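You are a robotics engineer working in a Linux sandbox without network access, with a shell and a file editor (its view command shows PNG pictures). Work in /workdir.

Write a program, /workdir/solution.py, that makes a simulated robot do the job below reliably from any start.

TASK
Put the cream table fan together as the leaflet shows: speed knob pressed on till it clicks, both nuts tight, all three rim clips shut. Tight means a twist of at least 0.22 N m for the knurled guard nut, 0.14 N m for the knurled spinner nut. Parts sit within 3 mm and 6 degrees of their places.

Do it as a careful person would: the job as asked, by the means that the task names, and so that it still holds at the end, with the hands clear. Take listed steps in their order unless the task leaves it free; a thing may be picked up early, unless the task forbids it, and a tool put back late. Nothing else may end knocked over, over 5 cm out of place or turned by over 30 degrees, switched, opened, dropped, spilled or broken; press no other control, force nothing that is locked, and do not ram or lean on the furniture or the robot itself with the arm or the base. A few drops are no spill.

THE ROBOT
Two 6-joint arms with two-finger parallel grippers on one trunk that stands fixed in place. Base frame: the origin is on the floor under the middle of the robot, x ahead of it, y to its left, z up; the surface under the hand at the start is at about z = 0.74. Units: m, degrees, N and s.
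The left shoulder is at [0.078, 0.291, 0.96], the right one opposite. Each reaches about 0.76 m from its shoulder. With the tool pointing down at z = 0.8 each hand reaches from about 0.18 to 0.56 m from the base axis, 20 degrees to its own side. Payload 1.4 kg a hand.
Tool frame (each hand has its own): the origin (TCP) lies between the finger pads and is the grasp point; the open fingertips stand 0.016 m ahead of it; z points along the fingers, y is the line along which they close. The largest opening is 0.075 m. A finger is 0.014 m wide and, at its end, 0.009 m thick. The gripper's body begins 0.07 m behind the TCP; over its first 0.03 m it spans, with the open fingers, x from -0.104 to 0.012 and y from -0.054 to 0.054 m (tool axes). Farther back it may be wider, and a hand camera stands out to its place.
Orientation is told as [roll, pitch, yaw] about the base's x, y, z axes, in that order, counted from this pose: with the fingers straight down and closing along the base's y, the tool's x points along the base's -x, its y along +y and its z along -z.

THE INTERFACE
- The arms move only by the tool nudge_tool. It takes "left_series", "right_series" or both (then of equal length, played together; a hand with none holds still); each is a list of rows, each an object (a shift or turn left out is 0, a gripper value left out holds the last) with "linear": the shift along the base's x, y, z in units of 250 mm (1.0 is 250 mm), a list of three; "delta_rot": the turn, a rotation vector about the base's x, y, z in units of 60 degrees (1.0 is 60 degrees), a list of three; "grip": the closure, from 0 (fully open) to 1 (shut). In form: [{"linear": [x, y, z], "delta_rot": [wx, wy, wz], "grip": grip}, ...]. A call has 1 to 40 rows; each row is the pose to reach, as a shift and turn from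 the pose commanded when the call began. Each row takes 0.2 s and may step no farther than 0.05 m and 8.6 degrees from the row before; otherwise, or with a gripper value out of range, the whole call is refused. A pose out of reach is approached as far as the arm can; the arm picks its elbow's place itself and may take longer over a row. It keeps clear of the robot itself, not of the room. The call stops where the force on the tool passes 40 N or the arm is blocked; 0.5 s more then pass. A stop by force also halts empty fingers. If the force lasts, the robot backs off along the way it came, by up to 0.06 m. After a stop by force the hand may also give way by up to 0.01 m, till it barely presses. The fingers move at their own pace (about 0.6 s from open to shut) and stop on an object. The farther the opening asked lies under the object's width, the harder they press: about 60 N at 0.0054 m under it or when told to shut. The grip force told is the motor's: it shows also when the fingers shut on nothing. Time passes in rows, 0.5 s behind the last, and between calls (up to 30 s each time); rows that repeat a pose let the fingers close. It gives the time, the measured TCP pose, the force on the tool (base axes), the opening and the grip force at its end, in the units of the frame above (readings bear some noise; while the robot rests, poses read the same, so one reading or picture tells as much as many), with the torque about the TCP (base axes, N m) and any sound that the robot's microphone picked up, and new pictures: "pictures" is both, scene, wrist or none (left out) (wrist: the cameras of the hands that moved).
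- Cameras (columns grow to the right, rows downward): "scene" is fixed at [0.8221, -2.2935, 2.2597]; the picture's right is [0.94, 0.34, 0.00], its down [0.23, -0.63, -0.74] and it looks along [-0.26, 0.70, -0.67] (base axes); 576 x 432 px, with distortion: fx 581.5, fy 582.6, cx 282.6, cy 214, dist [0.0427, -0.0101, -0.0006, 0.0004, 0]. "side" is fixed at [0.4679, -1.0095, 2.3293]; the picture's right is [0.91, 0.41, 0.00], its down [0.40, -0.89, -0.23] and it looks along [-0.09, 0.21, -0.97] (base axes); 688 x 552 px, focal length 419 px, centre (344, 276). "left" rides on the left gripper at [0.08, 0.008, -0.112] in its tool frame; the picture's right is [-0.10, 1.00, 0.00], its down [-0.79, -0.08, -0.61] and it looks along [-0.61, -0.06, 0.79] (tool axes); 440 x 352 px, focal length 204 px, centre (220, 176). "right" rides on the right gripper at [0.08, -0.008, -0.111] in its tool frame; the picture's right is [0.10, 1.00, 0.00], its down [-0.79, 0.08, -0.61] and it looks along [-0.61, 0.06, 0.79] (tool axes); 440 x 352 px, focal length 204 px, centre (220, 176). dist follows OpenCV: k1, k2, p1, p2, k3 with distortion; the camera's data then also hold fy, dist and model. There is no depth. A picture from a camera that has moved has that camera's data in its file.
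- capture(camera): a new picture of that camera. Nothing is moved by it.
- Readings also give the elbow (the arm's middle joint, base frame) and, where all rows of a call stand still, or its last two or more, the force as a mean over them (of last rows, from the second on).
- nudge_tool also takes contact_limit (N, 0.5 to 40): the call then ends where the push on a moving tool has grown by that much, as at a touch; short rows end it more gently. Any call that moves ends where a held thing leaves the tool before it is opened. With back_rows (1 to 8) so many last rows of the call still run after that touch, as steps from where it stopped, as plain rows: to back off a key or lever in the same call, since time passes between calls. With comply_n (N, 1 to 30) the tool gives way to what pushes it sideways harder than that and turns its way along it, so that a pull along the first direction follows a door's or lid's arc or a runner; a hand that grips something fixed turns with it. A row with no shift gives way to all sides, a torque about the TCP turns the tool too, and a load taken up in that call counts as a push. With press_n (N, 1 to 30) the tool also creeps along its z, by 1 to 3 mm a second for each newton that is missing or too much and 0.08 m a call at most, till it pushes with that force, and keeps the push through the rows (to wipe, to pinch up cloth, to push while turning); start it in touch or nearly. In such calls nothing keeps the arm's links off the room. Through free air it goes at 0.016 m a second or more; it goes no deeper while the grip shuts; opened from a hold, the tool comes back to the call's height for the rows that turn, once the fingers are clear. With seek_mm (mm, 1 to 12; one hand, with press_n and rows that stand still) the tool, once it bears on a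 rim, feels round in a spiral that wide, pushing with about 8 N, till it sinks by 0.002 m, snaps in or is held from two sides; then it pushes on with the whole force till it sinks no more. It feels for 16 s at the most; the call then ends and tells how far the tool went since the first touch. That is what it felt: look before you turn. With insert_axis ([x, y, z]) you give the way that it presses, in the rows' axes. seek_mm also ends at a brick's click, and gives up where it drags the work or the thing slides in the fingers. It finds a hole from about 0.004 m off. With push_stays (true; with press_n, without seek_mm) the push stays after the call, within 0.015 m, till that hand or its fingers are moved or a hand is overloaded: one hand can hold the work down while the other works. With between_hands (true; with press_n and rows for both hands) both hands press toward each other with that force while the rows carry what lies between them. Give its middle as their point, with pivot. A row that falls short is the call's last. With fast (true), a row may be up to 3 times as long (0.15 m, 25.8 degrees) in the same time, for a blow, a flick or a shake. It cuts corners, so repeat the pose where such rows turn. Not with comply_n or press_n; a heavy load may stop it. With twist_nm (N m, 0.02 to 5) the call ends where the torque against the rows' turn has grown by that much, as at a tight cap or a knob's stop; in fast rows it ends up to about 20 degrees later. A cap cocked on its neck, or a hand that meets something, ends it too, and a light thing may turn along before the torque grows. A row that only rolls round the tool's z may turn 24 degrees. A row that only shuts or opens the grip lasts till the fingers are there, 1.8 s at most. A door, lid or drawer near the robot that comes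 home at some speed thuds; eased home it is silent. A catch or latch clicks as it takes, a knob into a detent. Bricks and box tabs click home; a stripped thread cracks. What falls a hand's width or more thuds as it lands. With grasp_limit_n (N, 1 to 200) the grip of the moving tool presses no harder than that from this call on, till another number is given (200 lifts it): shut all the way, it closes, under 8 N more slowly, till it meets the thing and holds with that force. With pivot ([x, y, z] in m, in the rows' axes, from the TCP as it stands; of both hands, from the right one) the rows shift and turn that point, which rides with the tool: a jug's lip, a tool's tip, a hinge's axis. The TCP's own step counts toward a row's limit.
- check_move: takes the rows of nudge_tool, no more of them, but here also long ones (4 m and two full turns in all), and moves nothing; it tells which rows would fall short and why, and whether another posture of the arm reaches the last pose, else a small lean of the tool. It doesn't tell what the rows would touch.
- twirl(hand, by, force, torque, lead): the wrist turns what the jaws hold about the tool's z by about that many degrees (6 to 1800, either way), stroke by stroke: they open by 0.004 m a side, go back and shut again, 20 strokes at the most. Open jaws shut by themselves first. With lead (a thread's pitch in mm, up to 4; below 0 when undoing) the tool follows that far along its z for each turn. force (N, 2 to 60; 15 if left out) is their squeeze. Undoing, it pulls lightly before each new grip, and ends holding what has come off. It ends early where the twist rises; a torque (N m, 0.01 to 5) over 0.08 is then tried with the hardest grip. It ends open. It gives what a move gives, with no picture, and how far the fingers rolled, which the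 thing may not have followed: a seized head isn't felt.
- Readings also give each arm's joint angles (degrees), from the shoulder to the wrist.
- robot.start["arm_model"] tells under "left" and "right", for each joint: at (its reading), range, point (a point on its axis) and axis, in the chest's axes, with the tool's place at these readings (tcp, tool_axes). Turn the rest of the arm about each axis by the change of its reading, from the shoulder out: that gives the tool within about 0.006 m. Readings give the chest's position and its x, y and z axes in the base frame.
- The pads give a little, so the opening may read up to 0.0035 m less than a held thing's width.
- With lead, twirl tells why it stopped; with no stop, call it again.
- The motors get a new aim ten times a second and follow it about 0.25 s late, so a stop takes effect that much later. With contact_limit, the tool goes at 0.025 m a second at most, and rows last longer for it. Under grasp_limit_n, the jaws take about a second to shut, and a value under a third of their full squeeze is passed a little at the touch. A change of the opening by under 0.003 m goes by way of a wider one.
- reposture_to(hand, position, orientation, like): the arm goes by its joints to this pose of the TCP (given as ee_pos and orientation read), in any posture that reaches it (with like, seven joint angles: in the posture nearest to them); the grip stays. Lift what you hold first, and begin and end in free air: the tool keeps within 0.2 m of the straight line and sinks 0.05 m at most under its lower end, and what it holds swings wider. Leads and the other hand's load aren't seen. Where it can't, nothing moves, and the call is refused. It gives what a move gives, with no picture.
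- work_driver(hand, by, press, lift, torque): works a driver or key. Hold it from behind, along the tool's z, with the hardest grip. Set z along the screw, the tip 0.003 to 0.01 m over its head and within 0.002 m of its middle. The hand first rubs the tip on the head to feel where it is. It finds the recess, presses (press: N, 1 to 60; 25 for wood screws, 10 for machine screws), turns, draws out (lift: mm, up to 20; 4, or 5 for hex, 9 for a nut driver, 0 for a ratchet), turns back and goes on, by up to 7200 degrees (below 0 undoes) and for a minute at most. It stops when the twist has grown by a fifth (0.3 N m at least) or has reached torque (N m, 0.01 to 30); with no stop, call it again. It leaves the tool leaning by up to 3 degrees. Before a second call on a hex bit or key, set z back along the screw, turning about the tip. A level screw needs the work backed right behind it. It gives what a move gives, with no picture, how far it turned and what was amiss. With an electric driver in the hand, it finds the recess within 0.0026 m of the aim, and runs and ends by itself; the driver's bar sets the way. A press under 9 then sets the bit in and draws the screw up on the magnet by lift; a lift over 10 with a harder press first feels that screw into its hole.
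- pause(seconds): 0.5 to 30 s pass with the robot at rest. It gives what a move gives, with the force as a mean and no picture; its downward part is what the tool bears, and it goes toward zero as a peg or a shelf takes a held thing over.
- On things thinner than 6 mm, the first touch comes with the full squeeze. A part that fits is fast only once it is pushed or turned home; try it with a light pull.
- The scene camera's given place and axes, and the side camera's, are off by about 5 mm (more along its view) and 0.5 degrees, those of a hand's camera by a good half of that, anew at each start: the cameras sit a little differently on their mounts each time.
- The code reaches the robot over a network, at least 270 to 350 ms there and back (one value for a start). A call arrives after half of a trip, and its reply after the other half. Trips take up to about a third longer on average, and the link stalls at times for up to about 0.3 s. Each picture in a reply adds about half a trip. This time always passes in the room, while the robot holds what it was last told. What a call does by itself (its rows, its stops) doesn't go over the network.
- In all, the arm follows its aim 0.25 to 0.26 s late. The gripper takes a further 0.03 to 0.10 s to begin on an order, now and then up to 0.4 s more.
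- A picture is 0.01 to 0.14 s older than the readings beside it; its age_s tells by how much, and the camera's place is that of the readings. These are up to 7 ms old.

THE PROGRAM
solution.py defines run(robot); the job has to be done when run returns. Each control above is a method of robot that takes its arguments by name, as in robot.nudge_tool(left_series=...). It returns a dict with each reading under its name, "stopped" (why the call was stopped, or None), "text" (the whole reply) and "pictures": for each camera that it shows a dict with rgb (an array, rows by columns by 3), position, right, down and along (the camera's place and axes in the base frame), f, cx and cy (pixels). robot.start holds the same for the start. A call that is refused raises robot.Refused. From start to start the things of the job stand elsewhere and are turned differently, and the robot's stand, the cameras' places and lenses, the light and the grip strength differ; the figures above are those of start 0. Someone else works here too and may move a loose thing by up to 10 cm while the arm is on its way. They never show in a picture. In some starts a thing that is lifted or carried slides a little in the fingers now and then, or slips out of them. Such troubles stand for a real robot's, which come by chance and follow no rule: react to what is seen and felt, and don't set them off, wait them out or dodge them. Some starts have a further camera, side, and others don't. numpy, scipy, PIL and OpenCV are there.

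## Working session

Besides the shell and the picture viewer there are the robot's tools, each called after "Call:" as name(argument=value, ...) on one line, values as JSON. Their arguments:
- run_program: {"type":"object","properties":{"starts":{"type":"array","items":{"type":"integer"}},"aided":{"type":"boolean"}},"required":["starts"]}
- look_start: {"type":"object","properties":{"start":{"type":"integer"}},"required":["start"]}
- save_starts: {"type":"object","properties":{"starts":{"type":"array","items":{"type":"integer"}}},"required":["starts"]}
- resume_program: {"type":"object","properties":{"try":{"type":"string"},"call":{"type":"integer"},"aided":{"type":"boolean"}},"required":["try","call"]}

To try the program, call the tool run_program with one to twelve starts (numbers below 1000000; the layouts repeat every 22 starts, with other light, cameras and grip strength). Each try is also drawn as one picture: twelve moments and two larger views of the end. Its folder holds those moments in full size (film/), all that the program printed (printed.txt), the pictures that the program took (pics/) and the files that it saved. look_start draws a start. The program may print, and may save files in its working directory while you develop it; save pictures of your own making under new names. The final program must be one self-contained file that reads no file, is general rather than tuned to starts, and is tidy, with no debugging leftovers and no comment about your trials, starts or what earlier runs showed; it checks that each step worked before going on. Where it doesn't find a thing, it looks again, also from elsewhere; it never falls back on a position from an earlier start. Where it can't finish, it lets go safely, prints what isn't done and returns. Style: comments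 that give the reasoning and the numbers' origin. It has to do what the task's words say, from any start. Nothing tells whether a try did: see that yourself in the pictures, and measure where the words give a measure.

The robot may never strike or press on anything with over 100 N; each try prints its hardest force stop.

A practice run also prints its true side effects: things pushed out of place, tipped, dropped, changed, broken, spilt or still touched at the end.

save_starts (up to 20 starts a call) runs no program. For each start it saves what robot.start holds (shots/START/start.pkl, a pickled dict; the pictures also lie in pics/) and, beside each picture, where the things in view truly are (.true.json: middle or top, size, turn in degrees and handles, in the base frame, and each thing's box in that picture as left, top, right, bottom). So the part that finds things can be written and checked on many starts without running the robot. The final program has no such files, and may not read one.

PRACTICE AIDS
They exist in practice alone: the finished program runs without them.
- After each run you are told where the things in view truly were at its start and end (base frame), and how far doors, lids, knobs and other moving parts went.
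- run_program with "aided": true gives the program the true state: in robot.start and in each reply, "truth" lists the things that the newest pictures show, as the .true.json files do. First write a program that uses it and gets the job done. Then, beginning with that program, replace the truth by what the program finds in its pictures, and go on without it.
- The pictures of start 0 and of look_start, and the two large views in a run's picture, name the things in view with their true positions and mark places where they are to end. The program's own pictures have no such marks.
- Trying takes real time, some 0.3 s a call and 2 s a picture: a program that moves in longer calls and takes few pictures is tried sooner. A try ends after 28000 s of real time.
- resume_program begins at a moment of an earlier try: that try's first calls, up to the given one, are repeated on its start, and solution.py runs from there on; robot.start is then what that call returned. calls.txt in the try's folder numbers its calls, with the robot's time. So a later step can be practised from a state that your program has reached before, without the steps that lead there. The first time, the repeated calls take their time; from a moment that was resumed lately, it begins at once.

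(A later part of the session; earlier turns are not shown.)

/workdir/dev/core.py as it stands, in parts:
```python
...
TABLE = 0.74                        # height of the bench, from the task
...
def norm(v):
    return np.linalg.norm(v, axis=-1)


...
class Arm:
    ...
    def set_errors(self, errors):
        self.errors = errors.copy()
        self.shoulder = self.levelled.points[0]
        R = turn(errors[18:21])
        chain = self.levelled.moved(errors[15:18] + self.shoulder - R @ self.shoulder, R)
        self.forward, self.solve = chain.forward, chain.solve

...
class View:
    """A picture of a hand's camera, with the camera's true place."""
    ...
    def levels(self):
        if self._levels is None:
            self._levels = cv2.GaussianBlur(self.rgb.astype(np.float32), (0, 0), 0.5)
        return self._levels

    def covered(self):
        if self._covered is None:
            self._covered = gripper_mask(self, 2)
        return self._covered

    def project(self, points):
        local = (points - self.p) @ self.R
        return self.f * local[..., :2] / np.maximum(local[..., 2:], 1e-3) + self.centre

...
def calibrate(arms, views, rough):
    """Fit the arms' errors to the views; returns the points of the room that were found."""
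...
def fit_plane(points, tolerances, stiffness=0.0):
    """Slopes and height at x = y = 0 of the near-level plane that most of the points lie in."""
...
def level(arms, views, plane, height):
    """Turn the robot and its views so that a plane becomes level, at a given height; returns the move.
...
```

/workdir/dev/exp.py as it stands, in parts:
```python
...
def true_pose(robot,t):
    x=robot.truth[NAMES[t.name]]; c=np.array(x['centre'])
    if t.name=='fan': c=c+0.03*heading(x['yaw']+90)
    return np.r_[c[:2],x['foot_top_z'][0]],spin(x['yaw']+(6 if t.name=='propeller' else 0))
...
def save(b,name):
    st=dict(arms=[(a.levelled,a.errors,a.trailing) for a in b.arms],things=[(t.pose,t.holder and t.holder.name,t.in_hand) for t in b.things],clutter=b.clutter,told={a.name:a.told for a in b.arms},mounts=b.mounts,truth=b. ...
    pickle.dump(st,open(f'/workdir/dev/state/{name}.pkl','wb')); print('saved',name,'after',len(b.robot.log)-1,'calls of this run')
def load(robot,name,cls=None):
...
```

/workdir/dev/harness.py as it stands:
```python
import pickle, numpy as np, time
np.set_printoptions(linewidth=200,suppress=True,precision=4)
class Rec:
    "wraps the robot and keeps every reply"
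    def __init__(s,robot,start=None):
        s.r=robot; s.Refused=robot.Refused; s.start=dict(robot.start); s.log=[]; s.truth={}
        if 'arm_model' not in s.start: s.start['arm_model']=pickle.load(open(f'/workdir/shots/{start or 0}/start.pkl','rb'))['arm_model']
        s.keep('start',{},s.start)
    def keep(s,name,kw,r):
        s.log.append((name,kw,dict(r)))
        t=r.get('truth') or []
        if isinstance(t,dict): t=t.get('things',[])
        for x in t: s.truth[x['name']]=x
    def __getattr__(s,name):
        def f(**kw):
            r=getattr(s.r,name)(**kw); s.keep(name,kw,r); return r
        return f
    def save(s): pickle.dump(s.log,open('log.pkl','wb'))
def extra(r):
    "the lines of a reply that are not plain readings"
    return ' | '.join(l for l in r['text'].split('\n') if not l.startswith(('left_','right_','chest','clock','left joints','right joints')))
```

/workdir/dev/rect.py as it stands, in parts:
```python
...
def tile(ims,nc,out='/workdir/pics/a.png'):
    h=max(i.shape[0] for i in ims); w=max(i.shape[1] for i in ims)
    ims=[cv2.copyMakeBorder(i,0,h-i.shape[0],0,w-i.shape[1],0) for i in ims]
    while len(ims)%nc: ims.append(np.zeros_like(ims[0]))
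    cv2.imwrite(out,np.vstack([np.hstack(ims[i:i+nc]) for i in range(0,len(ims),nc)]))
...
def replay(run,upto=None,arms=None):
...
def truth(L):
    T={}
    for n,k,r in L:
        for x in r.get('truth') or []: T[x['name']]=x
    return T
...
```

Call:
run_program(starts=[44,45,46,47,48,49,50,51,52,53,54], aided=true)

```text
start 44: the program ran to its end; ended at 110 s after 55 calls; force stops 0; side effects: none; picture: runs/026_start44/film.png
truly, at the start (base frame, m): cream table fan middle [0.427, -0.075, 0.841], turned -42.0 degrees; rear guard middle [0.579, -0.272, 0.757], turned 65.0 degrees; blue propeller middle [0.656, -0.028, 0.753], turned -130.0 degrees; front guard middle [0.278, 0.076, 0.768], turned -47.0 degrees; speed knob middle [0.425, 0.197, 0.749], turned 43.0 degrees; knurled guard nut middle [0.489, 0.157, 0.747], turned 158.0 degrees; knurled spinner nut middle [0.571, 0.14, 0.749], turned -159.0 degrees; back rim clip middle [0.353, 0.147, 0.748], turned to 110.0 degrees (shut 0.0, open 110.0); red plug middle [0.288, 0.285, 0.746], turned -45.0 degrees; left rim clip middle [0.179, 0.105, 0.748], turned to 110.0 degrees (shut 0.0, open 110.0); red test lead middle [0.181, 0.207, 0.742]; red plug middle [0.26, 0.314, 0.746], turned -45.0 degrees; yellow plug middle [0.232, 0.342, 0.746], turned -45.0 degrees; right rim clip middle [0.302, -0.025, 0.748], turned to 110.0 degrees (shut 0.0, open 110.0); yellow test lead middle [0.124, 0.263, 0.742]; yellow plug middle [0.203, 0.37, 0.746], turned -45.0 degrees
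truly, at the end (base frame, m): cream table fan middle [0.427, -0.075, 0.841], turned -42.0 degrees; rear guard middle [0.579, -0.272, 0.757], turned 65.0 degrees; blue propeller middle [0.656, -0.028, 0.753], turned -130.0 degrees; front guard middle [0.278, 0.076, 0.768], turned -47.0 degrees; speed knob middle [0.425, 0.197, 0.749], turned 43.0 degrees; knurled guard nut middle [0.489, 0.157, 0.747], turned 158.0 degrees; knurled spinner nut middle [0.571, 0.14, 0.749], turned -159.0 degrees; yellow plug middle [0.232, 0.342, 0.746], turned -45.0 degrees; yellow plug middle [0.203, 0.37, 0.746], turned -45.0 degrees; red plug middle [0.26, 0.314, 0.746], turned -45.0 degrees; red plug middle [0.175, 0.398, 0.746], turned -45.0 degrees; red plug middle [0.288, 0.285, 0.746], turned -45.0 degrees; red plug middle [0.147, 0.427, 0.746], turned -45.0 degrees; yellow test lead middle [0.124, 0.263, 0.742]; red test lead middle [0.181, 0.207, 0.742]; back rim clip middle [0.353, 0.147, 0.748], turned to 110.0 degrees (shut 0.0, open 110.0)
truly, parts that move: back rim clip turns from 0 (shut) to 110 (open) degrees: 110 at the start, 110 to 110 on the way, 110 at the end; left rim clip turns from 0 (shut) to 110 (open) degrees: 110 at the start, 110 to 110 on the way, 110 at the end; right rim clip turns from 0 (shut) to 110 (open) degrees: 110 at the start, 110 to 110 on the way, 110 at the end
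{''}

start 45: the program ran to its end; ended at 113 s after 55 calls; force stops 0; side effects: none; picture: runs/026_start45/film.png
truly, at the start (base frame, m): cream table fan middle [0.429, -0.07, 0.841], turned -42.0 degrees; rear guard middle [0.563, -0.206, 0.757], turned -38.0 degrees; blue propeller middle [0.67, -0.009, 0.753], turned 39.0 degrees; front guard middle [0.289, 0.08, 0.768], turned -35.0 degrees; speed knob middle [0.462, 0.11, 0.749], turned 54.0 degrees; knurled guard nut middle [0.514, 0.054, 0.747], turned 136.0 degrees; knurled spinner nut middle [0.354, 0.254, 0.749], turned -148.0 degrees; back rim clip middle [0.349, 0.164, 0.748], turned to 110.0 degrees (shut 0.0, open 110.0); right rim clip middle [0.332, -0.014, 0.748], turned to 110.0 degrees (shut 0.0, open 110.0); red plug middle [0.288, 0.285, 0.746], turned -45.0 degrees; red test lead middle [0.181, 0.207, 0.742]; left rim clip middle [0.186, 0.09, 0.748], turned to 110.0 degrees (shut 0.0, open 110.0); red plug middle [0.26, 0.314, 0.746], turned -45.0 degrees; yellow plug middle [0.232, 0.342, 0.746], turned -45.0 degrees; yellow test lead middle [0.124, 0.263, 0.742]; yellow plug middle [0.203, 0.37, 0.746], turned -45.0 degrees
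truly, at the end (base frame, m): cream table fan middle [0.429, -0.07, 0.841], turned -42.0 degrees; rear guard middle [0.563, -0.206, 0.757], turned -38.0 degrees; blue propeller middle [0.67, -0.009, 0.753], turned 39.0 degrees; front guard middle [0.289, 0.08, 0.768], turned -35.0 degrees; speed knob middle [0.462, 0.11, 0.749], turned 54.0 degrees; knurled guard nut middle [0.514, 0.054, 0.747], turned 136.0 degrees; knurled spinner nut middle [0.354, 0.254, 0.749], turned -148.0 degrees; yellow plug middle [0.232, 0.342, 0.746], turned -45.0 degrees; yellow plug middle [0.203, 0.37, 0.746], turned -45.0 degrees; red plug middle [0.26, 0.314, 0.746], turned -45.0 degrees; red plug middle [0.175, 0.398, 0.746], turned -45.0 degrees; red plug middle [0.288, 0.285, 0.746], turned -45.0 degrees; red plug middle [0.147, 0.427, 0.746], turned -45.0 degrees; yellow test lead middle [0.124, 0.263, 0.742]; red test lead middle [0.181, 0.207, 0.742]; back rim clip middle [0.349, 0.164, 0.748], turned to 110.0 degrees (shut 0.0, open 110.0)
truly, parts that move: back rim clip turns from 0 (shut) to 110 (open) degrees: 110 at the start, 110 to 110 on the way, 110 at the end; right rim clip turns from 0 (shut) to 110 (open) degrees: 110 at the start, 110 to 110 on the way, 110 at the end; left rim clip turns from 0 (shut) to 110 (open) degrees: 110 at the start, 110 to 110 on the way, 110 at the end
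{''}

start 46: the program ran to its end; ended at 111 s after 55 calls; force stops 0; side effects: none; picture: runs/026_start46/film.png
truly, at the start (base frame, m): cream table fan middle [0.427, -0.083, 0.841], turned -41.0 degrees; rear guard middle [0.559, -0.216, 0.757], turned -48.0 degrees; blue propeller middle [0.691, -0.051, 0.753], turned 5.0 degrees; front guard middle [0.316, 0.116, 0.768], turned -52.0 degrees; speed knob middle [0.438, 0.188, 0.749], turned 30.0 degrees; knurled guard nut middle [0.406, 0.256, 0.747], turned -21.0 degrees; knurled spinner nut middle [0.576, 0.068, 0.749], turned -144.0 degrees; left rim clip middle [0.22, 0.154, 0.748], turned to 110.0 degrees (shut 0.0, open 110.0); back rim clip middle [0.397, 0.18, 0.748], turned to 110.0 degrees (shut 0.0, open 110.0); right rim clip middle [0.331, 0.014, 0.748], turned to 110.0 degrees (shut 0.0, open 110.0); red plug middle [0.288, 0.285, 0.746], turned -45.0 degrees; red test lead middle [0.181, 0.207, 0.742]; red plug middle [0.26, 0.314, 0.746], turned -45.0 degrees; yellow plug middle [0.232, 0.342, 0.746], turned -45.0 degrees; yellow test lead middle [0.124, 0.263, 0.742]; yellow plug middle [0.203, 0.37, 0.746], turned -45.0 degrees
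truly, at the end (base frame, m): cream table fan middle [0.427, -0.083, 0.841], turned -41.0 degrees; rear guard middle [0.559, -0.216, 0.757], turned -48.0 degrees; blue propeller middle [0.691, -0.051, 0.753], turned 5.0 degrees; front guard middle [0.316, 0.116, 0.768], turned -52.0 degrees; speed knob middle [0.438, 0.188, 0.749], turned 30.0 degrees; knurled guard nut middle [0.406, 0.256, 0.747], turned -21.0 degrees; knurled spinner nut middle [0.576, 0.068, 0.749], turned -144.0 degrees; yellow plug middle [0.232, 0.342, 0.746], turned -45.0 degrees; red plug middle [0.26, 0.314, 0.746], turned -45.0 degrees; yellow plug middle [0.203, 0.37, 0.746], turned -45.0 degrees; red plug middle [0.288, 0.285, 0.746], turned -45.0 degrees; red plug middle [0.175, 0.398, 0.746], turned -45.0 degrees; red plug middle [0.147, 0.427, 0.746], turned -45.0 degrees; yellow test lead middle [0.124, 0.263, 0.742]; red test lead middle [0.181, 0.207, 0.742]; left rim clip middle [0.22, 0.154, 0.748], turned to 110.0 degrees (shut 0.0, open 110.0)
truly, parts that move: left rim clip turns from 0 (shut) to 110 (open) degrees: 110 at the start, 110 to 110 on the way, 110 at the end; back rim clip turns from 0 (shut) to 110 (open) degrees: 110 at the start, 110 to 110 on the way, 110 at the end; right rim clip turns from 0 (shut) to 110 (open) degrees: 110 at the start, 110 to 110 on the way, 110 at the end
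{''}

start 47: the program ran to its end; ended at 112 s after 55 calls; force stops 0; side effects: none; picture: runs/026_start47/film.png
truly, at the start (base frame, m): cream table fan middle [0.535, -0.164, 0.841], turned -45.0 degrees; rear guard middle [0.655, -0.289, 0.757], turned -47.0 degrees; blue propeller middle [0.722, -0.064, 0.753], turned -39.0 degrees; front guard middle [0.429, -0.015, 0.768], turned -48.0 degrees; speed knob middle [0.527, 0.216, 0.749], turned 91.0 degrees; knurled guard nut middle [0.627, 0.046, 0.747], turned 55.0 degrees; knurled spinner nut middle [0.448, 0.167, 0.749], turned -102.0 degrees; black plug middle [0.189, 0.384, 0.746], turned -45.0 degrees; black plug middle [0.161, 0.413, 0.746], turned -45.0 degrees; red plug middle [0.217, 0.356, 0.746], turned -45.0 degrees; red plug middle [0.246, 0.328, 0.746], turned -45.0 degrees; red plug middle [0.104, 0.469, 0.746], turned -45.0 degrees; yellow plug middle [0.274, 0.299, 0.746], turned -45.0 degrees; yellow plug middle [0.076, 0.497, 0.746], turned -45.0 degrees; yellow plug middle [0.302, 0.271, 0.746], turned -45.0 degrees; yellow plug middle [0.048, 0.526, 0.746], turned -45.0 degrees
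truly, at the end (base frame, m): cream table fan middle [0.535, -0.164, 0.841], turned -45.0 degrees; rear guard middle [0.655, -0.289, 0.757], turned -47.0 degrees; blue propeller middle [0.722, -0.064, 0.753], turned -39.0 degrees; front guard middle [0.429, -0.015, 0.768], turned -48.0 degrees; speed knob middle [0.527, 0.216, 0.749], turned 91.0 degrees; knurled guard nut middle [0.627, 0.046, 0.747], turned 55.0 degrees; knurled spinner nut middle [0.448, 0.167, 0.749], turned -102.0 degrees; red plug middle [0.217, 0.356, 0.746], turned -45.0 degrees; red plug middle [0.246, 0.328, 0.746], turned -45.0 degrees; black plug middle [0.189, 0.384, 0.746], turned -45.0 degrees; yellow plug middle [0.274, 0.299, 0.746], turned -45.0 degrees; black plug middle [0.161, 0.413, 0.746], turned -45.0 degrees; yellow plug middle [0.302, 0.271, 0.746], turned -45.0 degrees; red plug middle [0.331, 0.243, 0.746], turned -45.0 degrees; red plug middle [0.104, 0.469, 0.746], turned -45.0 degrees; red test lead middle [0.139, 0.249, 0.742]
truly, parts that move: left rim clip turns from 0 (shut) to 110 (open) degrees: 110 at the start, 110 to 110 on the way, 110 at the end; back rim clip turns from 0 (shut) to 110 (open) degrees: 110 at the start, 110 to 110 on the way, 110 at the end; right rim clip turns from 0 (shut) to 110 (open) degrees: 110 at the start, 110 to 110 on the way, 110 at the end
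{''}

start 48: the program ran to its end; ended at 109 s after 55 calls; force stops 0; side effects: none; picture: runs/026_start48/film.png
truly, at the start (base frame, m): cream table fan middle [0.444, -0.09, 0.841], turned -54.0 degrees; rear guard middle [0.583, -0.212, 0.757], turned -45.0 degrees; blue propeller middle [0.685, -0.045, 0.753], turned 7.0 degrees; front guard middle [0.267, 0.091, 0.768], turned -52.0 degrees; speed knob middle [0.373, 0.001, 0.749], turned -25.0 degrees; knurled guard nut middle [0.573, 0.13, 0.747], turned 111.0 degrees; knurled spinner nut middle [0.343, 0.239, 0.749], turned -63.0 degrees; back rim clip middle [0.349, 0.154, 0.748], turned to 110.0 degrees (shut 0.0, open 110.0); right rim clip middle [0.281, -0.011, 0.748], turned to 110.0 degrees (shut 0.0, open 110.0); left rim clip middle [0.171, 0.13, 0.748], turned to 110.0 degrees (shut 0.0, open 110.0); red plug middle [0.288, 0.285, 0.746], turned -45.0 degrees; red test lead middle [0.181, 0.207, 0.742]; red plug middle [0.26, 0.314, 0.746], turned -45.0 degrees; yellow plug middle [0.232, 0.342, 0.746], turned -45.0 degrees; yellow test lead middle [0.124, 0.263, 0.742]
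truly, at the end (base frame, m): cream table fan middle [0.444, -0.09, 0.841], turned -54.0 degrees; rear guard middle [0.583, -0.212, 0.757], turned -45.0 degrees; blue propeller middle [0.685, -0.045, 0.753], turned 7.0 degrees; front guard middle [0.267, 0.091, 0.768], turned -52.0 degrees; speed knob middle [0.373, 0.001, 0.749], turned -25.0 degrees; knurled guard nut middle [0.573, 0.13, 0.747], turned 111.0 degrees; knurled spinner nut middle [0.343, 0.239, 0.749], turned -63.0 degrees; yellow plug middle [0.232, 0.342, 0.746], turned -45.0 degrees; yellow plug middle [0.203, 0.37, 0.746], turned -45.0 degrees; red plug middle [0.26, 0.314, 0.746], turned -45.0 degrees; red plug middle [0.175, 0.398, 0.746], turned -45.0 degrees; red plug middle [0.288, 0.285, 0.746], turned -45.0 degrees; red plug middle [0.147, 0.427, 0.746], turned -45.0 degrees; yellow test lead middle [0.124, 0.263, 0.742]; red test lead middle [0.181, 0.207, 0.742]; back rim clip middle [0.349, 0.154, 0.748], turned to 110.0 degrees (shut 0.0, open 110.0)
truly, parts that move: back rim clip turns from 0 (shut) to 110 (open) degrees: 110 at the start, 110 to 110 on the way, 110 at the end; right rim clip turns from 0 (shut) to 110 (open) degrees: 110 at the start, 110 to 110 on the way, 110 at the end; left rim clip turns from 0 (shut) to 110 (open) degrees: 110 at the start, 110 to 110 on the way, 110 at the end
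{''}

start 49: the program ran to its end; ended at 112 s after 55 calls; force stops 0; side effects: none; picture: runs/026_start49/film.png
truly, at the start (base frame, m): cream table fan middle [0.403, -0.046, 0.841], turned -37.0 degrees; rear guard middle [0.536, -0.188, 0.757], turned -43.0 degrees; blue propeller middle [0.656, -0.016, 0.753], turned 5.0 degrees; front guard middle [0.273, 0.092, 0.768], turned -45.0 degrees; speed knob middle [0.502, 0.069, 0.749], turned 143.0 degrees; knurled guard nut middle [0.483, 0.151, 0.747], turned 109.0 degrees; knurled spinner nut middle [0.434, 0.2, 0.749], turned 2.0 degrees; back rim clip middle [0.346, 0.165, 0.748], turned to 110.0 degrees (shut 0.0, open 110.0); red plug middle [0.253, 0.321, 0.746], turned -45.0 degrees; red test lead middle [0.146, 0.242, 0.742]; red plug middle [0.225, 0.349, 0.746], turned -45.0 degrees; right rim clip middle [0.299, -0.008, 0.748], turned to 110.0 degrees (shut 0.0, open 110.0); yellow plug middle [0.196, 0.377, 0.746], turned -45.0 degrees; yellow test lead middle [0.089, 0.299, 0.742]; yellow plug middle [0.168, 0.405, 0.746], turned -45.0 degrees; red plug middle [0.14, 0.434, 0.746], turned -45.0 degrees
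truly, at the end (base frame, m): cream table fan middle [0.403, -0.046, 0.841], turned -37.0 degrees; rear guard middle [0.536, -0.188, 0.757], turned -43.0 degrees; blue propeller middle [0.656, -0.016, 0.753], turned 5.0 degrees; front guard middle [0.273, 0.092, 0.768], turned -45.0 degrees; speed knob middle [0.502, 0.069, 0.749], turned 143.0 degrees; knurled guard nut middle [0.483, 0.151, 0.747], turned 109.0 degrees; knurled spinner nut middle [0.434, 0.2, 0.749], turned 2.0 degrees; red plug middle [0.225, 0.349, 0.746], turned -45.0 degrees; red plug middle [0.253, 0.321, 0.746], turned -45.0 degrees; yellow plug middle [0.196, 0.377, 0.746], turned -45.0 degrees; yellow plug middle [0.168, 0.405, 0.746], turned -45.0 degrees; red plug middle [0.14, 0.434, 0.746], turned -45.0 degrees; red test lead middle [0.146, 0.242, 0.742]; yellow test lead middle [0.089, 0.299, 0.742]; back rim clip middle [0.346, 0.165, 0.748], turned to 110.0 degrees (shut 0.0, open 110.0)
truly, parts that move: back rim clip turns from 0 (shut) to 110 (open) degrees: 110 at the start, 110 to 110 on the way, 110 at the end; right rim clip turns from 0 (shut) to 110 (open) degrees: 110 at the start, 110 to 110 on the way, 110 at the end; left rim clip turns from 0 (shut) to 110 (open) degrees: 110 at the start, 110 to 110 on the way, 110 at the end
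{''}

start 50: the program ran to its end; ended at 109 s after 55 calls; force stops 0; side effects: none; picture: runs/026_start50/film.png
truly, at the start (base frame, m): cream table fan middle [0.434, -0.065, 0.841], turned -50.0 degrees; rear guard middle [0.569, -0.23, 0.757], turned -46.0 degrees; blue propeller middle [0.691, -0.051, 0.753], turned 5.0 degrees; front guard middle [0.29, 0.081, 0.768], turned -51.0 degrees; speed knob middle [0.41, 0.182, 0.749], turned -29.0 degrees; knurled guard nut middle [0.534, 0.18, 0.747], turned -178.0 degrees; knurled spinner nut middle [0.566, 0.113, 0.749], turned 126.0 degrees; back rim clip middle [0.371, 0.146, 0.748], turned to 110.0 degrees (shut 0.0, open 110.0); left rim clip middle [0.194, 0.118, 0.748], turned to 110.0 degrees (shut 0.0, open 110.0); red plug middle [0.288, 0.285, 0.746], turned -45.0 degrees; red test lead middle [0.181, 0.207, 0.742]; red plug middle [0.26, 0.314, 0.746], turned -45.0 degrees; right rim clip middle [0.307, -0.021, 0.748], turned to 110.0 degrees (shut 0.0, open 110.0); yellow plug middle [0.232, 0.342, 0.746], turned -45.0 degrees; yellow test lead middle [0.124, 0.263, 0.742]; yellow plug middle [0.203, 0.37, 0.746], turned -45.0 degrees
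truly, at the end (base frame, m): cream table fan middle [0.434, -0.065, 0.841], turned -50.0 degrees; rear guard middle [0.569, -0.23, 0.757], turned -46.0 degrees; blue propeller middle [0.691, -0.051, 0.753], turned 5.0 degrees; front guard middle [0.29, 0.081, 0.768], turned -51.0 degrees; speed knob middle [0.41, 0.182, 0.749], turned -29.0 degrees; knurled guard nut middle [0.534, 0.18, 0.747], turned -178.0 degrees; knurled spinner nut middle [0.566, 0.113, 0.749], turned 126.0 degrees; yellow plug middle [0.232, 0.342, 0.746], turned -45.0 degrees; yellow plug middle [0.203, 0.37, 0.746], turned -45.0 degrees; red plug middle [0.26, 0.314, 0.746], turned -45.0 degrees; red plug middle [0.175, 0.398, 0.746], turned -45.0 degrees; red plug middle [0.288, 0.285, 0.746], turned -45.0 degrees; red plug middle [0.147, 0.427, 0.746], turned -45.0 degrees; yellow test lead middle [0.124, 0.263, 0.742]; red test lead middle [0.181, 0.207, 0.742]; black plug middle [0.09, 0.483, 0.746], turned -45.0 degrees
truly, parts that move: back rim clip turns from 0 (shut) to 110 (open) degrees: 110 at the start, 110 to 110 on the way, 110 at the end; left rim clip turns from 0 (shut) to 110 (open) degrees: 110 at the start, 110 to 110 on the way, 110 at the end; right rim clip turns from 0 (shut) to 110 (open) degrees: 110 at the start, 110 to 110 on the way, 110 at the end
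{''}

start 51: the program ran to its end; ended at 110 s after 55 calls; force stops 0; side effects: none; picture: runs/026_start51/film.png
truly, at the start (base frame, m): cream table fan middle [0.459, -0.078, 0.841], turned -37.0 degrees; rear guard middle [0.587, -0.223, 0.757], turned -46.0 degrees; blue propeller middle [0.721, -0.075, 0.753], turned 130.0 degrees; front guard middle [0.291, 0.068, 0.768], turned -46.0 degrees; speed knob middle [0.477, 0.153, 0.749], turned -134.0 degrees; knurled guard nut middle [0.411, 0.186, 0.747], turned 28.0 degrees; knurled spinner nut middle [0.306, 0.244, 0.749], turned -139.0 degrees; back rim clip middle [0.365, 0.14, 0.748], turned to 110.0 degrees (shut 0.0, open 110.0); red plug middle [0.288, 0.285, 0.746], turned -45.0 degrees; red test lead middle [0.181, 0.207, 0.742]; left rim clip middle [0.192, 0.096, 0.748], turned to 110.0 degrees (shut 0.0, open 110.0); red plug middle [0.26, 0.314, 0.746], turned -45.0 degrees; yellow plug middle [0.232, 0.342, 0.746], turned -45.0 degrees; yellow test lead middle [0.124, 0.263, 0.742]; yellow plug middle [0.203, 0.37, 0.746], turned -45.0 degrees; right rim clip middle [0.317, -0.033, 0.748], turned to 110.0 degrees (shut 0.0, open 110.0)
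truly, at the end (base frame, m): cream table fan middle [0.459, -0.078, 0.841], turned -37.0 degrees; rear guard middle [0.587, -0.223, 0.757], turned -46.0 degrees; blue propeller middle [0.721, -0.075, 0.753], turned 130.0 degrees; front guard middle [0.291, 0.068, 0.768], turned -46.0 degrees; speed knob middle [0.477, 0.153, 0.749], turned -134.0 degrees; knurled guard nut middle [0.411, 0.186, 0.747], turned 28.0 degrees; knurled spinner nut middle [0.306, 0.244, 0.749], turned -139.0 degrees; yellow plug middle [0.232, 0.342, 0.746], turned -45.0 degrees; yellow plug middle [0.203, 0.37, 0.746], turned -45.0 degrees; red plug middle [0.26, 0.314, 0.746], turned -45.0 degrees; red plug middle [0.175, 0.398, 0.746], turned -45.0 degrees; red plug middle [0.288, 0.285, 0.746], turned -45.0 degrees; red plug middle [0.147, 0.427, 0.746], turned -45.0 degrees; yellow test lead middle [0.124, 0.263, 0.742]; red test lead middle [0.181, 0.207, 0.742]; back rim clip middle [0.365, 0.14, 0.748], turned to 110.0 degrees (shut 0.0, open 110.0)
truly, parts that move: back rim clip turns from 0 (shut) to 110 (open) degrees: 110 at the start, 110 to 110 on the way, 110 at the end; left rim clip turns from 0 (shut) to 110 (open) degrees: 110 at the start, 110 to 110 on the way, 110 at the end; right rim clip turns from 0 (shut) to 110 (open) degrees: 110 at the start, 110 to 110 on the way, 110 at the end
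{''}

start 52: the program ran to its end; ended at 107 s after 55 calls; force stops 0; side effects: none; picture: runs/026_start52/film.png
truly, at the start (base frame, m): cream table fan middle [0.454, -0.1, 0.841], turned -45.0 degrees; rear guard middle [0.576, -0.224, 0.757], turned -49.0 degrees; blue propeller middle [0.715, -0.079, 0.753], turned -146.0 degrees; front guard middle [0.306, 0.073, 0.768], turned -43.0 degrees; speed knob middle [0.563, 0.124, 0.749], turned 90.0 degrees; knurled guard nut middle [0.544, 0.032, 0.747], turned 151.0 degrees; knurled spinner nut middle [0.341, 0.264, 0.749], turned 7.0 degrees; left rim clip middle [0.206, 0.097, 0.748], turned to 110.0 degrees (shut 0.0, open 110.0); red test lead middle [0.181, 0.207, 0.742]; back rim clip middle [0.377, 0.148, 0.748], turned to 110.0 degrees (shut 0.0, open 110.0); right rim clip middle [0.336, -0.026, 0.748], turned to 110.0 degrees (shut 0.0, open 110.0); red plug middle [0.288, 0.285, 0.746], turned -45.0 degrees; yellow test lead middle [0.124, 0.263, 0.742]; red plug middle [0.26, 0.314, 0.746], turned -45.0 degrees; yellow plug middle [0.232, 0.342, 0.746], turned -45.0 degrees; yellow plug middle [0.203, 0.37, 0.746], turned -45.0 degrees
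truly, at the end (base frame, m): cream table fan middle [0.454, -0.1, 0.841], turned -45.0 degrees; rear guard middle [0.576, -0.224, 0.757], turned -49.0 degrees; blue propeller middle [0.715, -0.079, 0.753], turned -146.0 degrees; front guard middle [0.306, 0.073, 0.768], turned -43.0 degrees; speed knob middle [0.563, 0.124, 0.749], turned 90.0 degrees; knurled guard nut middle [0.544, 0.032, 0.747], turned 151.0 degrees; knurled spinner nut middle [0.341, 0.264, 0.749], turned 7.0 degrees; yellow plug middle [0.232, 0.342, 0.746], turned -45.0 degrees; yellow plug middle [0.203, 0.37, 0.746], turned -45.0 degrees; red plug middle [0.26, 0.314, 0.746], turned -45.0 degrees; red plug middle [0.175, 0.398, 0.746], turned -45.0 degrees; red plug middle [0.288, 0.285, 0.746], turned -45.0 degrees; red plug middle [0.147, 0.427, 0.746], turned -45.0 degrees; yellow test lead middle [0.124, 0.263, 0.742]; red test lead middle [0.181, 0.207, 0.742]; back rim clip middle [0.377, 0.148, 0.748], turned to 110.0 degrees (shut 0.0, open 110.0)
truly, parts that move: left rim clip turns from 0 (shut) to 110 (open) degrees: 110 at the start, 110 to 110 on the way, 110 at the end; back rim clip turns from 0 (shut) to 110 (open) degrees: 110 at the start, 110 to 110 on the way, 110 at the end; right rim clip turns from 0 (shut) to 110 (open) degrees: 110 at the start, 110 to 110 on the way, 110 at the end
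{''}

start 53: the program ran to its end; ended at 110 s after 55 calls; force stops 0; side effects: none; picture: runs/026_start53/film.png
truly, at the start (base frame, m): cream table fan middle [0.472, -0.11, 0.841], turned -48.0 degrees; rear guard middle [0.616, -0.252, 0.757], turned -47.0 degrees; blue propeller middle [0.736, -0.099, 0.753], turned 19.0 degrees; front guard middle [0.354, 0.04, 0.768], turned -37.0 degrees; speed knob middle [0.641, 0.082, 0.749], turned -30.0 degrees; knurled guard nut middle [0.471, 0.143, 0.747], turned -168.0 degrees; knurled spinner nut middle [0.509, 0.221, 0.749], turned -82.0 degrees; red test lead middle [0.217, 0.171, 0.742]; red plug middle [0.324, 0.25, 0.746], turned -45.0 degrees; left rim clip middle [0.252, 0.053, 0.748], turned to 110.0 degrees (shut 0.0, open 110.0); back rim clip middle [0.417, 0.122, 0.748], turned to 110.0 degrees (shut 0.0, open 110.0); red plug middle [0.295, 0.278, 0.746], turned -45.0 degrees; right rim clip middle [0.394, -0.055, 0.748], turned to 110.0 degrees (shut 0.0, open 110.0); yellow plug middle [0.267, 0.306, 0.746], turned -45.0 degrees; yellow test lead middle [0.16, 0.228, 0.742]; yellow plug middle [0.239, 0.335, 0.746], turned -45.0 degrees
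truly, at the end (base frame, m): cream table fan middle [0.472, -0.11, 0.841], turned -48.0 degrees; rear guard middle [0.616, -0.252, 0.757], turned -47.0 degrees; blue propeller middle [0.736, -0.099, 0.753], turned 19.0 degrees; front guard middle [0.354, 0.04, 0.768], turned -37.0 degrees; speed knob middle [0.641, 0.082, 0.749], turned -30.0 degrees; knurled guard nut middle [0.471, 0.143, 0.747], turned -168.0 degrees; knurled spinner nut middle [0.509, 0.221, 0.749], turned -82.0 degrees; yellow plug middle [0.239, 0.335, 0.746], turned -45.0 degrees; red plug middle [0.21, 0.363, 0.746], turned -45.0 degrees; yellow plug middle [0.267, 0.306, 0.746], turned -45.0 degrees; red plug middle [0.182, 0.391, 0.746], turned -45.0 degrees; red plug middle [0.295, 0.278, 0.746], turned -45.0 degrees; black plug middle [0.154, 0.42, 0.746], turned -45.0 degrees; red plug middle [0.324, 0.25, 0.746], turned -45.0 degrees; yellow test lead middle [0.16, 0.228, 0.742]; red test lead middle [0.104, 0.284, 0.742]
truly, parts that move: left rim clip turns from 0 (shut) to 110 (open) degrees: 110 at the start, 110 to 110 on the way, 110 at the end; back rim clip turns from 0 (shut) to 110 (open) degrees: 110 at the start, 110 to 110 on the way, 110 at the end; right rim clip turns from 0 (shut) to 110 (open) degrees: 110 at the start, 110 to 110 on the way, 110 at the end
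{''}

start 54: the program ran to its end; ended at 112 s after 55 calls; force stops 0; side effects: none; picture: runs/026_start54/film.png
truly, at the start (base frame, m): cream table fan middle [0.504, -0.042, 0.841], turned 140.0 degrees; rear guard middle [0.64, -0.206, 0.757], turned 116.0 degrees; blue propeller middle [0.726, 0.003, 0.753], turned -46.0 degrees; front guard middle [0.317, 0.109, 0.768], turned -40.0 degrees; speed knob middle [0.399, 0.263, 0.749], turned 145.0 degrees; knurled guard nut middle [0.592, 0.076, 0.747], turned -34.0 degrees; knurled spinner nut middle [0.482, 0.169, 0.749], turned 146.0 degrees; left rim clip middle [0.215, 0.128, 0.748], turned to 110.0 degrees (shut 0.0, open 110.0); red test lead middle [0.217, 0.242, 0.742]; back rim clip middle [0.384, 0.188, 0.748], turned to 110.0 degrees (shut 0.0, open 110.0); red plug middle [0.324, 0.321, 0.746], turned -45.0 degrees; red plug middle [0.295, 0.349, 0.746], turned -45.0 degrees; yellow test lead middle [0.16, 0.299, 0.742]; yellow plug middle [0.267, 0.377, 0.746], turned -45.0 degrees; right rim clip middle [0.352, 0.012, 0.748], turned to 110.0 degrees (shut 0.0, open 110.0); yellow plug middle [0.239, 0.405, 0.746], turned -45.0 degrees
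truly, at the end (base frame, m): cream table fan middle [0.504, -0.042, 0.841], turned 140.0 degrees; rear guard middle [0.64, -0.206, 0.757], turned 116.0 degrees; blue propeller middle [0.726, 0.003, 0.753], turned -46.0 degrees; front guard middle [0.317, 0.109, 0.768], turned -40.0 degrees; speed knob middle [0.399, 0.263, 0.749], turned 145.0 degrees; knurled guard nut middle [0.592, 0.076, 0.747], turned -34.0 degrees; knurled spinner nut middle [0.482, 0.169, 0.749], turned 146.0 degrees; yellow plug middle [0.267, 0.377, 0.746], turned -45.0 degrees; yellow plug middle [0.239, 0.405, 0.746], turned -45.0 degrees; red plug middle [0.295, 0.349, 0.746], turned -45.0 degrees; red plug middle [0.21, 0.434, 0.746], turned -45.0 degrees; red plug middle [0.324, 0.321, 0.746], turned -45.0 degrees; red plug middle [0.182, 0.462, 0.746], turned -45.0 degrees; yellow test lead middle [0.16, 0.299, 0.742]; red test lead middle [0.217, 0.242, 0.742]; black plug middle [0.154, 0.49, 0.746], turned -45.0 degrees
truly, parts that move: left rim clip turns from 0 (shut) to 110 (open) degrees: 110 at the start, 110 to 110 on the way, 110 at the end; back rim clip turns from 0 (shut) to 110 (open) degrees: 110 at the start, 110 to 110 on the way, 110 at the end; right rim clip turns from 0 (shut) to 110 (open) degrees: 110 at the start, 110 to 110 on the way, 110 at the end
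{''}
```

```bash
cd /workdir && mkdir -p dev/cal && cat > dev/precal.py <<'E'
import sys,glob,os,time; sys.path.insert(0,'/workdir/dev')
from rect import *
from exp import *
for run in sys.argv[1:]:
    t0=time.time(); L,arms,V=replay(run); V=V[:26]
    P=calibrate(arms,V,1)
    floor=P[P[:,2]<0.2]; pl=fit_plane(floor,np.geomspace(0.1,0.01,8)); sh,R=level(arms,V,pl,None); P=P@R.T+sh
    for v in V: del v.looks; v._covered=None
    T=truth(L); 
    near=P[(abs(P[:,2]-TABLE)<0.02)&(norm(P[:,:2])<0.9)]
    print(run,len(P),len(floor),pl.round(4),len(near),fit_plane(near,np.geomspace(0.01,0.002,6)).round(4),[np.degrees(a.errors[:6]).round(1).tolist() for a in arms],round(time.time()-t0))
    st=dict(start=L[0][2],arms=[(a.levelled,a.errors,a.trailing,a.q,a.read) for a in arms],views=[{k:x for k,x in v.__dict__.items() if k!='arm'}|{'hand':v.arm.name} for v in V],points=P,truth=T)
    pickle.dump(st,open(f'/workdir/dev/cal/{run.split("start")[1]}.pkl','wb'))
E
python3 dev/precal.py $(ls runs | grep 026_)
```

```text
026_start44 530 165 [-0.007  -0.0122 -0.0012] 91 [0.0039 0.0065 0.7426] [[-1.6, -0.1, -0.1, 1.9, -1.1, 2.2], [1.3, -0.5, -0.3, -2.0, -0.8, 0.9]] 6
026_start45 433 129 [-0.0186  0.0049  0.0014] 79 [-0.0098 -0.0083  0.7477] [[2.0, -0.0, -0.0, -1.3, 2.4, -1.7], [-1.3, 0.4, 0.2, 1.8, -0.6, -2.3]] 6
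026_start46 309 103 [-0.0213 -0.0095  0.0061] 52 [0.0011 0.0075 0.7458] [[-1.8, -0.1, 0.1, 2.4, -1.9, 1.6], [1.9, 0.1, -0.1, -1.6, 1.5, -1.1]] 4
026_start47 485 115 [-0.0164 -0.0006  0.0107] 107 [ 0.0081 -0.0041  0.7405] [[-1.6, 0.1, 0.2, 0.2, -0.9, -3.3], [1.4, 0.1, -0.2, -3.1, -0.2, -2.0]] 5
026_start48 389 144 [-0.0198 -0.0096 -0.002 ] 53 [0.0106 0.0051 0.7393] [[0.3, 0.2, 0.2, 1.4, -0.7, 1.0], [-0.0, 0.5, 0.1, 3.0, 1.9, 0.8]] 4
026_start49 492 195 [-0.0134 -0.0071  0.0009] 67 [0.007  0.0068 0.7399] [[0.9, 0.2, -0.1, -2.4, -1.0, 1.3], [-1.1, 0.0, 0.1, 1.0, 0.1, 1.1]] 4
026_start50 421 136 [-0.0121 -0.0123 -0.0074] 75 [-0.0013  0.0119  0.7431] [[-1.1, -0.1, 0.2, 1.4, -1.1, -0.8], [0.9, -0.0, -0.3, 0.0, 0.2, 1.6]] 4
026_start51 358 131 [-0.0181 -0.0014  0.0053] 71 [0.0015 0.0001 0.7415] [[1.3, 0.0, -0.2, -2.6, -1.1, -0.1], [-1.4, 0.3, 0.2, 1.0, 0.8, -2.5]] 3
026_start52 569 162 [-0.0234 -0.0208 -0.0029] 44 [0.0153 0.0175 0.7395] [[0.3, -0.1, -0.2, -4.2, -1.7, -2.3], [-0.9, 0.0, -0.3, -2.3, -1.3, 0.3]] 5
026_start53 554 154 [-0.0124  0.0001  0.0044] 110 [0.0221 0.0167 0.7342] [[-0.4, 0.1, -0.1, -1.6, -1.5, -1.8], [0.5, -0.1, -0.1, -1.5, 1.9, -0.5]] 6
026_start54 474 217 [-0.0128 -0.0026  0.0049] 78 [-0.0013  0.0109  0.7435] [[0.4, -0.1, -0.1, 1.7, -1.1, -1.0], [-0.8, 0.0, 0.3, 3.3, -0.6, 1.0]] 5
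```

```bash
cd /workdir && cat > dev/cal.py <<'E'
"calibrated surveys, offline"
import sys; sys.path.insert(0,'/workdir/dev')
from exp import *
from rect import tile,overlay
class Fake:
    def __init__(s,start,truth): s.start=start; s.truth=truth
def cal(k,cls=None):
    st=pickle.load(open(f'/workdir/dev/cal/{k}.pkl','rb')); b=(cls or Cell)(Fake(st['start'],st['truth']))
    for a,(lv,e,tr,q,rd) in zip(b.arms,st['arms']): a.levelled=lv; a.set_errors(e); a.trailing=tr; a.q=q; a.read=rd; a.aim=rd
    V=[]
    for d in st['views']:
        v=View.__new__(View); v.__dict__.update(d); v.arm=getattr(b,d['hand']); V.append(v)
    return b,V,st['points']
E
cat > /tmp/m1.py <<'E'
import sys; sys.path.insert(0,'/workdir/dev')
from cal import *
import warnings; warnings.simplefilter('ignore')
ims=[]
for k in (44,46,47,49,53,54):
    b,V,P=cal(k)
    X,Y=np.meshgrid(np.arange(0.9,0.1,-0.0015),np.arange(0.45,-0.5,-0.0015),indexing='ij')
    G=np.stack([X,Y,X*0+TABLE+0.016],-1); S=[]
    for v in V:
        uv=v.project(G).astype('f4'); im=cv2.remap(v.levels(),uv,None,cv2.INTER_LINEAR)
        ok=cv2.remap((~v.covered()).astype('u1'),uv,None,cv2.INTER_NEAREST)>0
        ok&=((G-v.p)@v.R[:,2]>0.05)
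        im[~ok]=np.nan; S.append(im)
    S=np.array(S); M=np.nan_to_num(np.nanmedian(S,0))
    n=(~np.isnan(S[...,0])).sum(0)
    M=np.ascontiguousarray(M[...,::-1].clip(0,255).astype('u1'))
    for t in b.things:
        p=true_pose(b.robot,t)[0]; i,j=int((0.9-p[0])/0.0015),int((0.45-p[1])/0.0015); cv2.putText(M,str(n[i,j]),(j+12,i),0,0.5,(0,0,255),1)
    ims.append(M)
tile(ims,3)
E
python3 /tmp/m1.py
```

```text
(no output)
```

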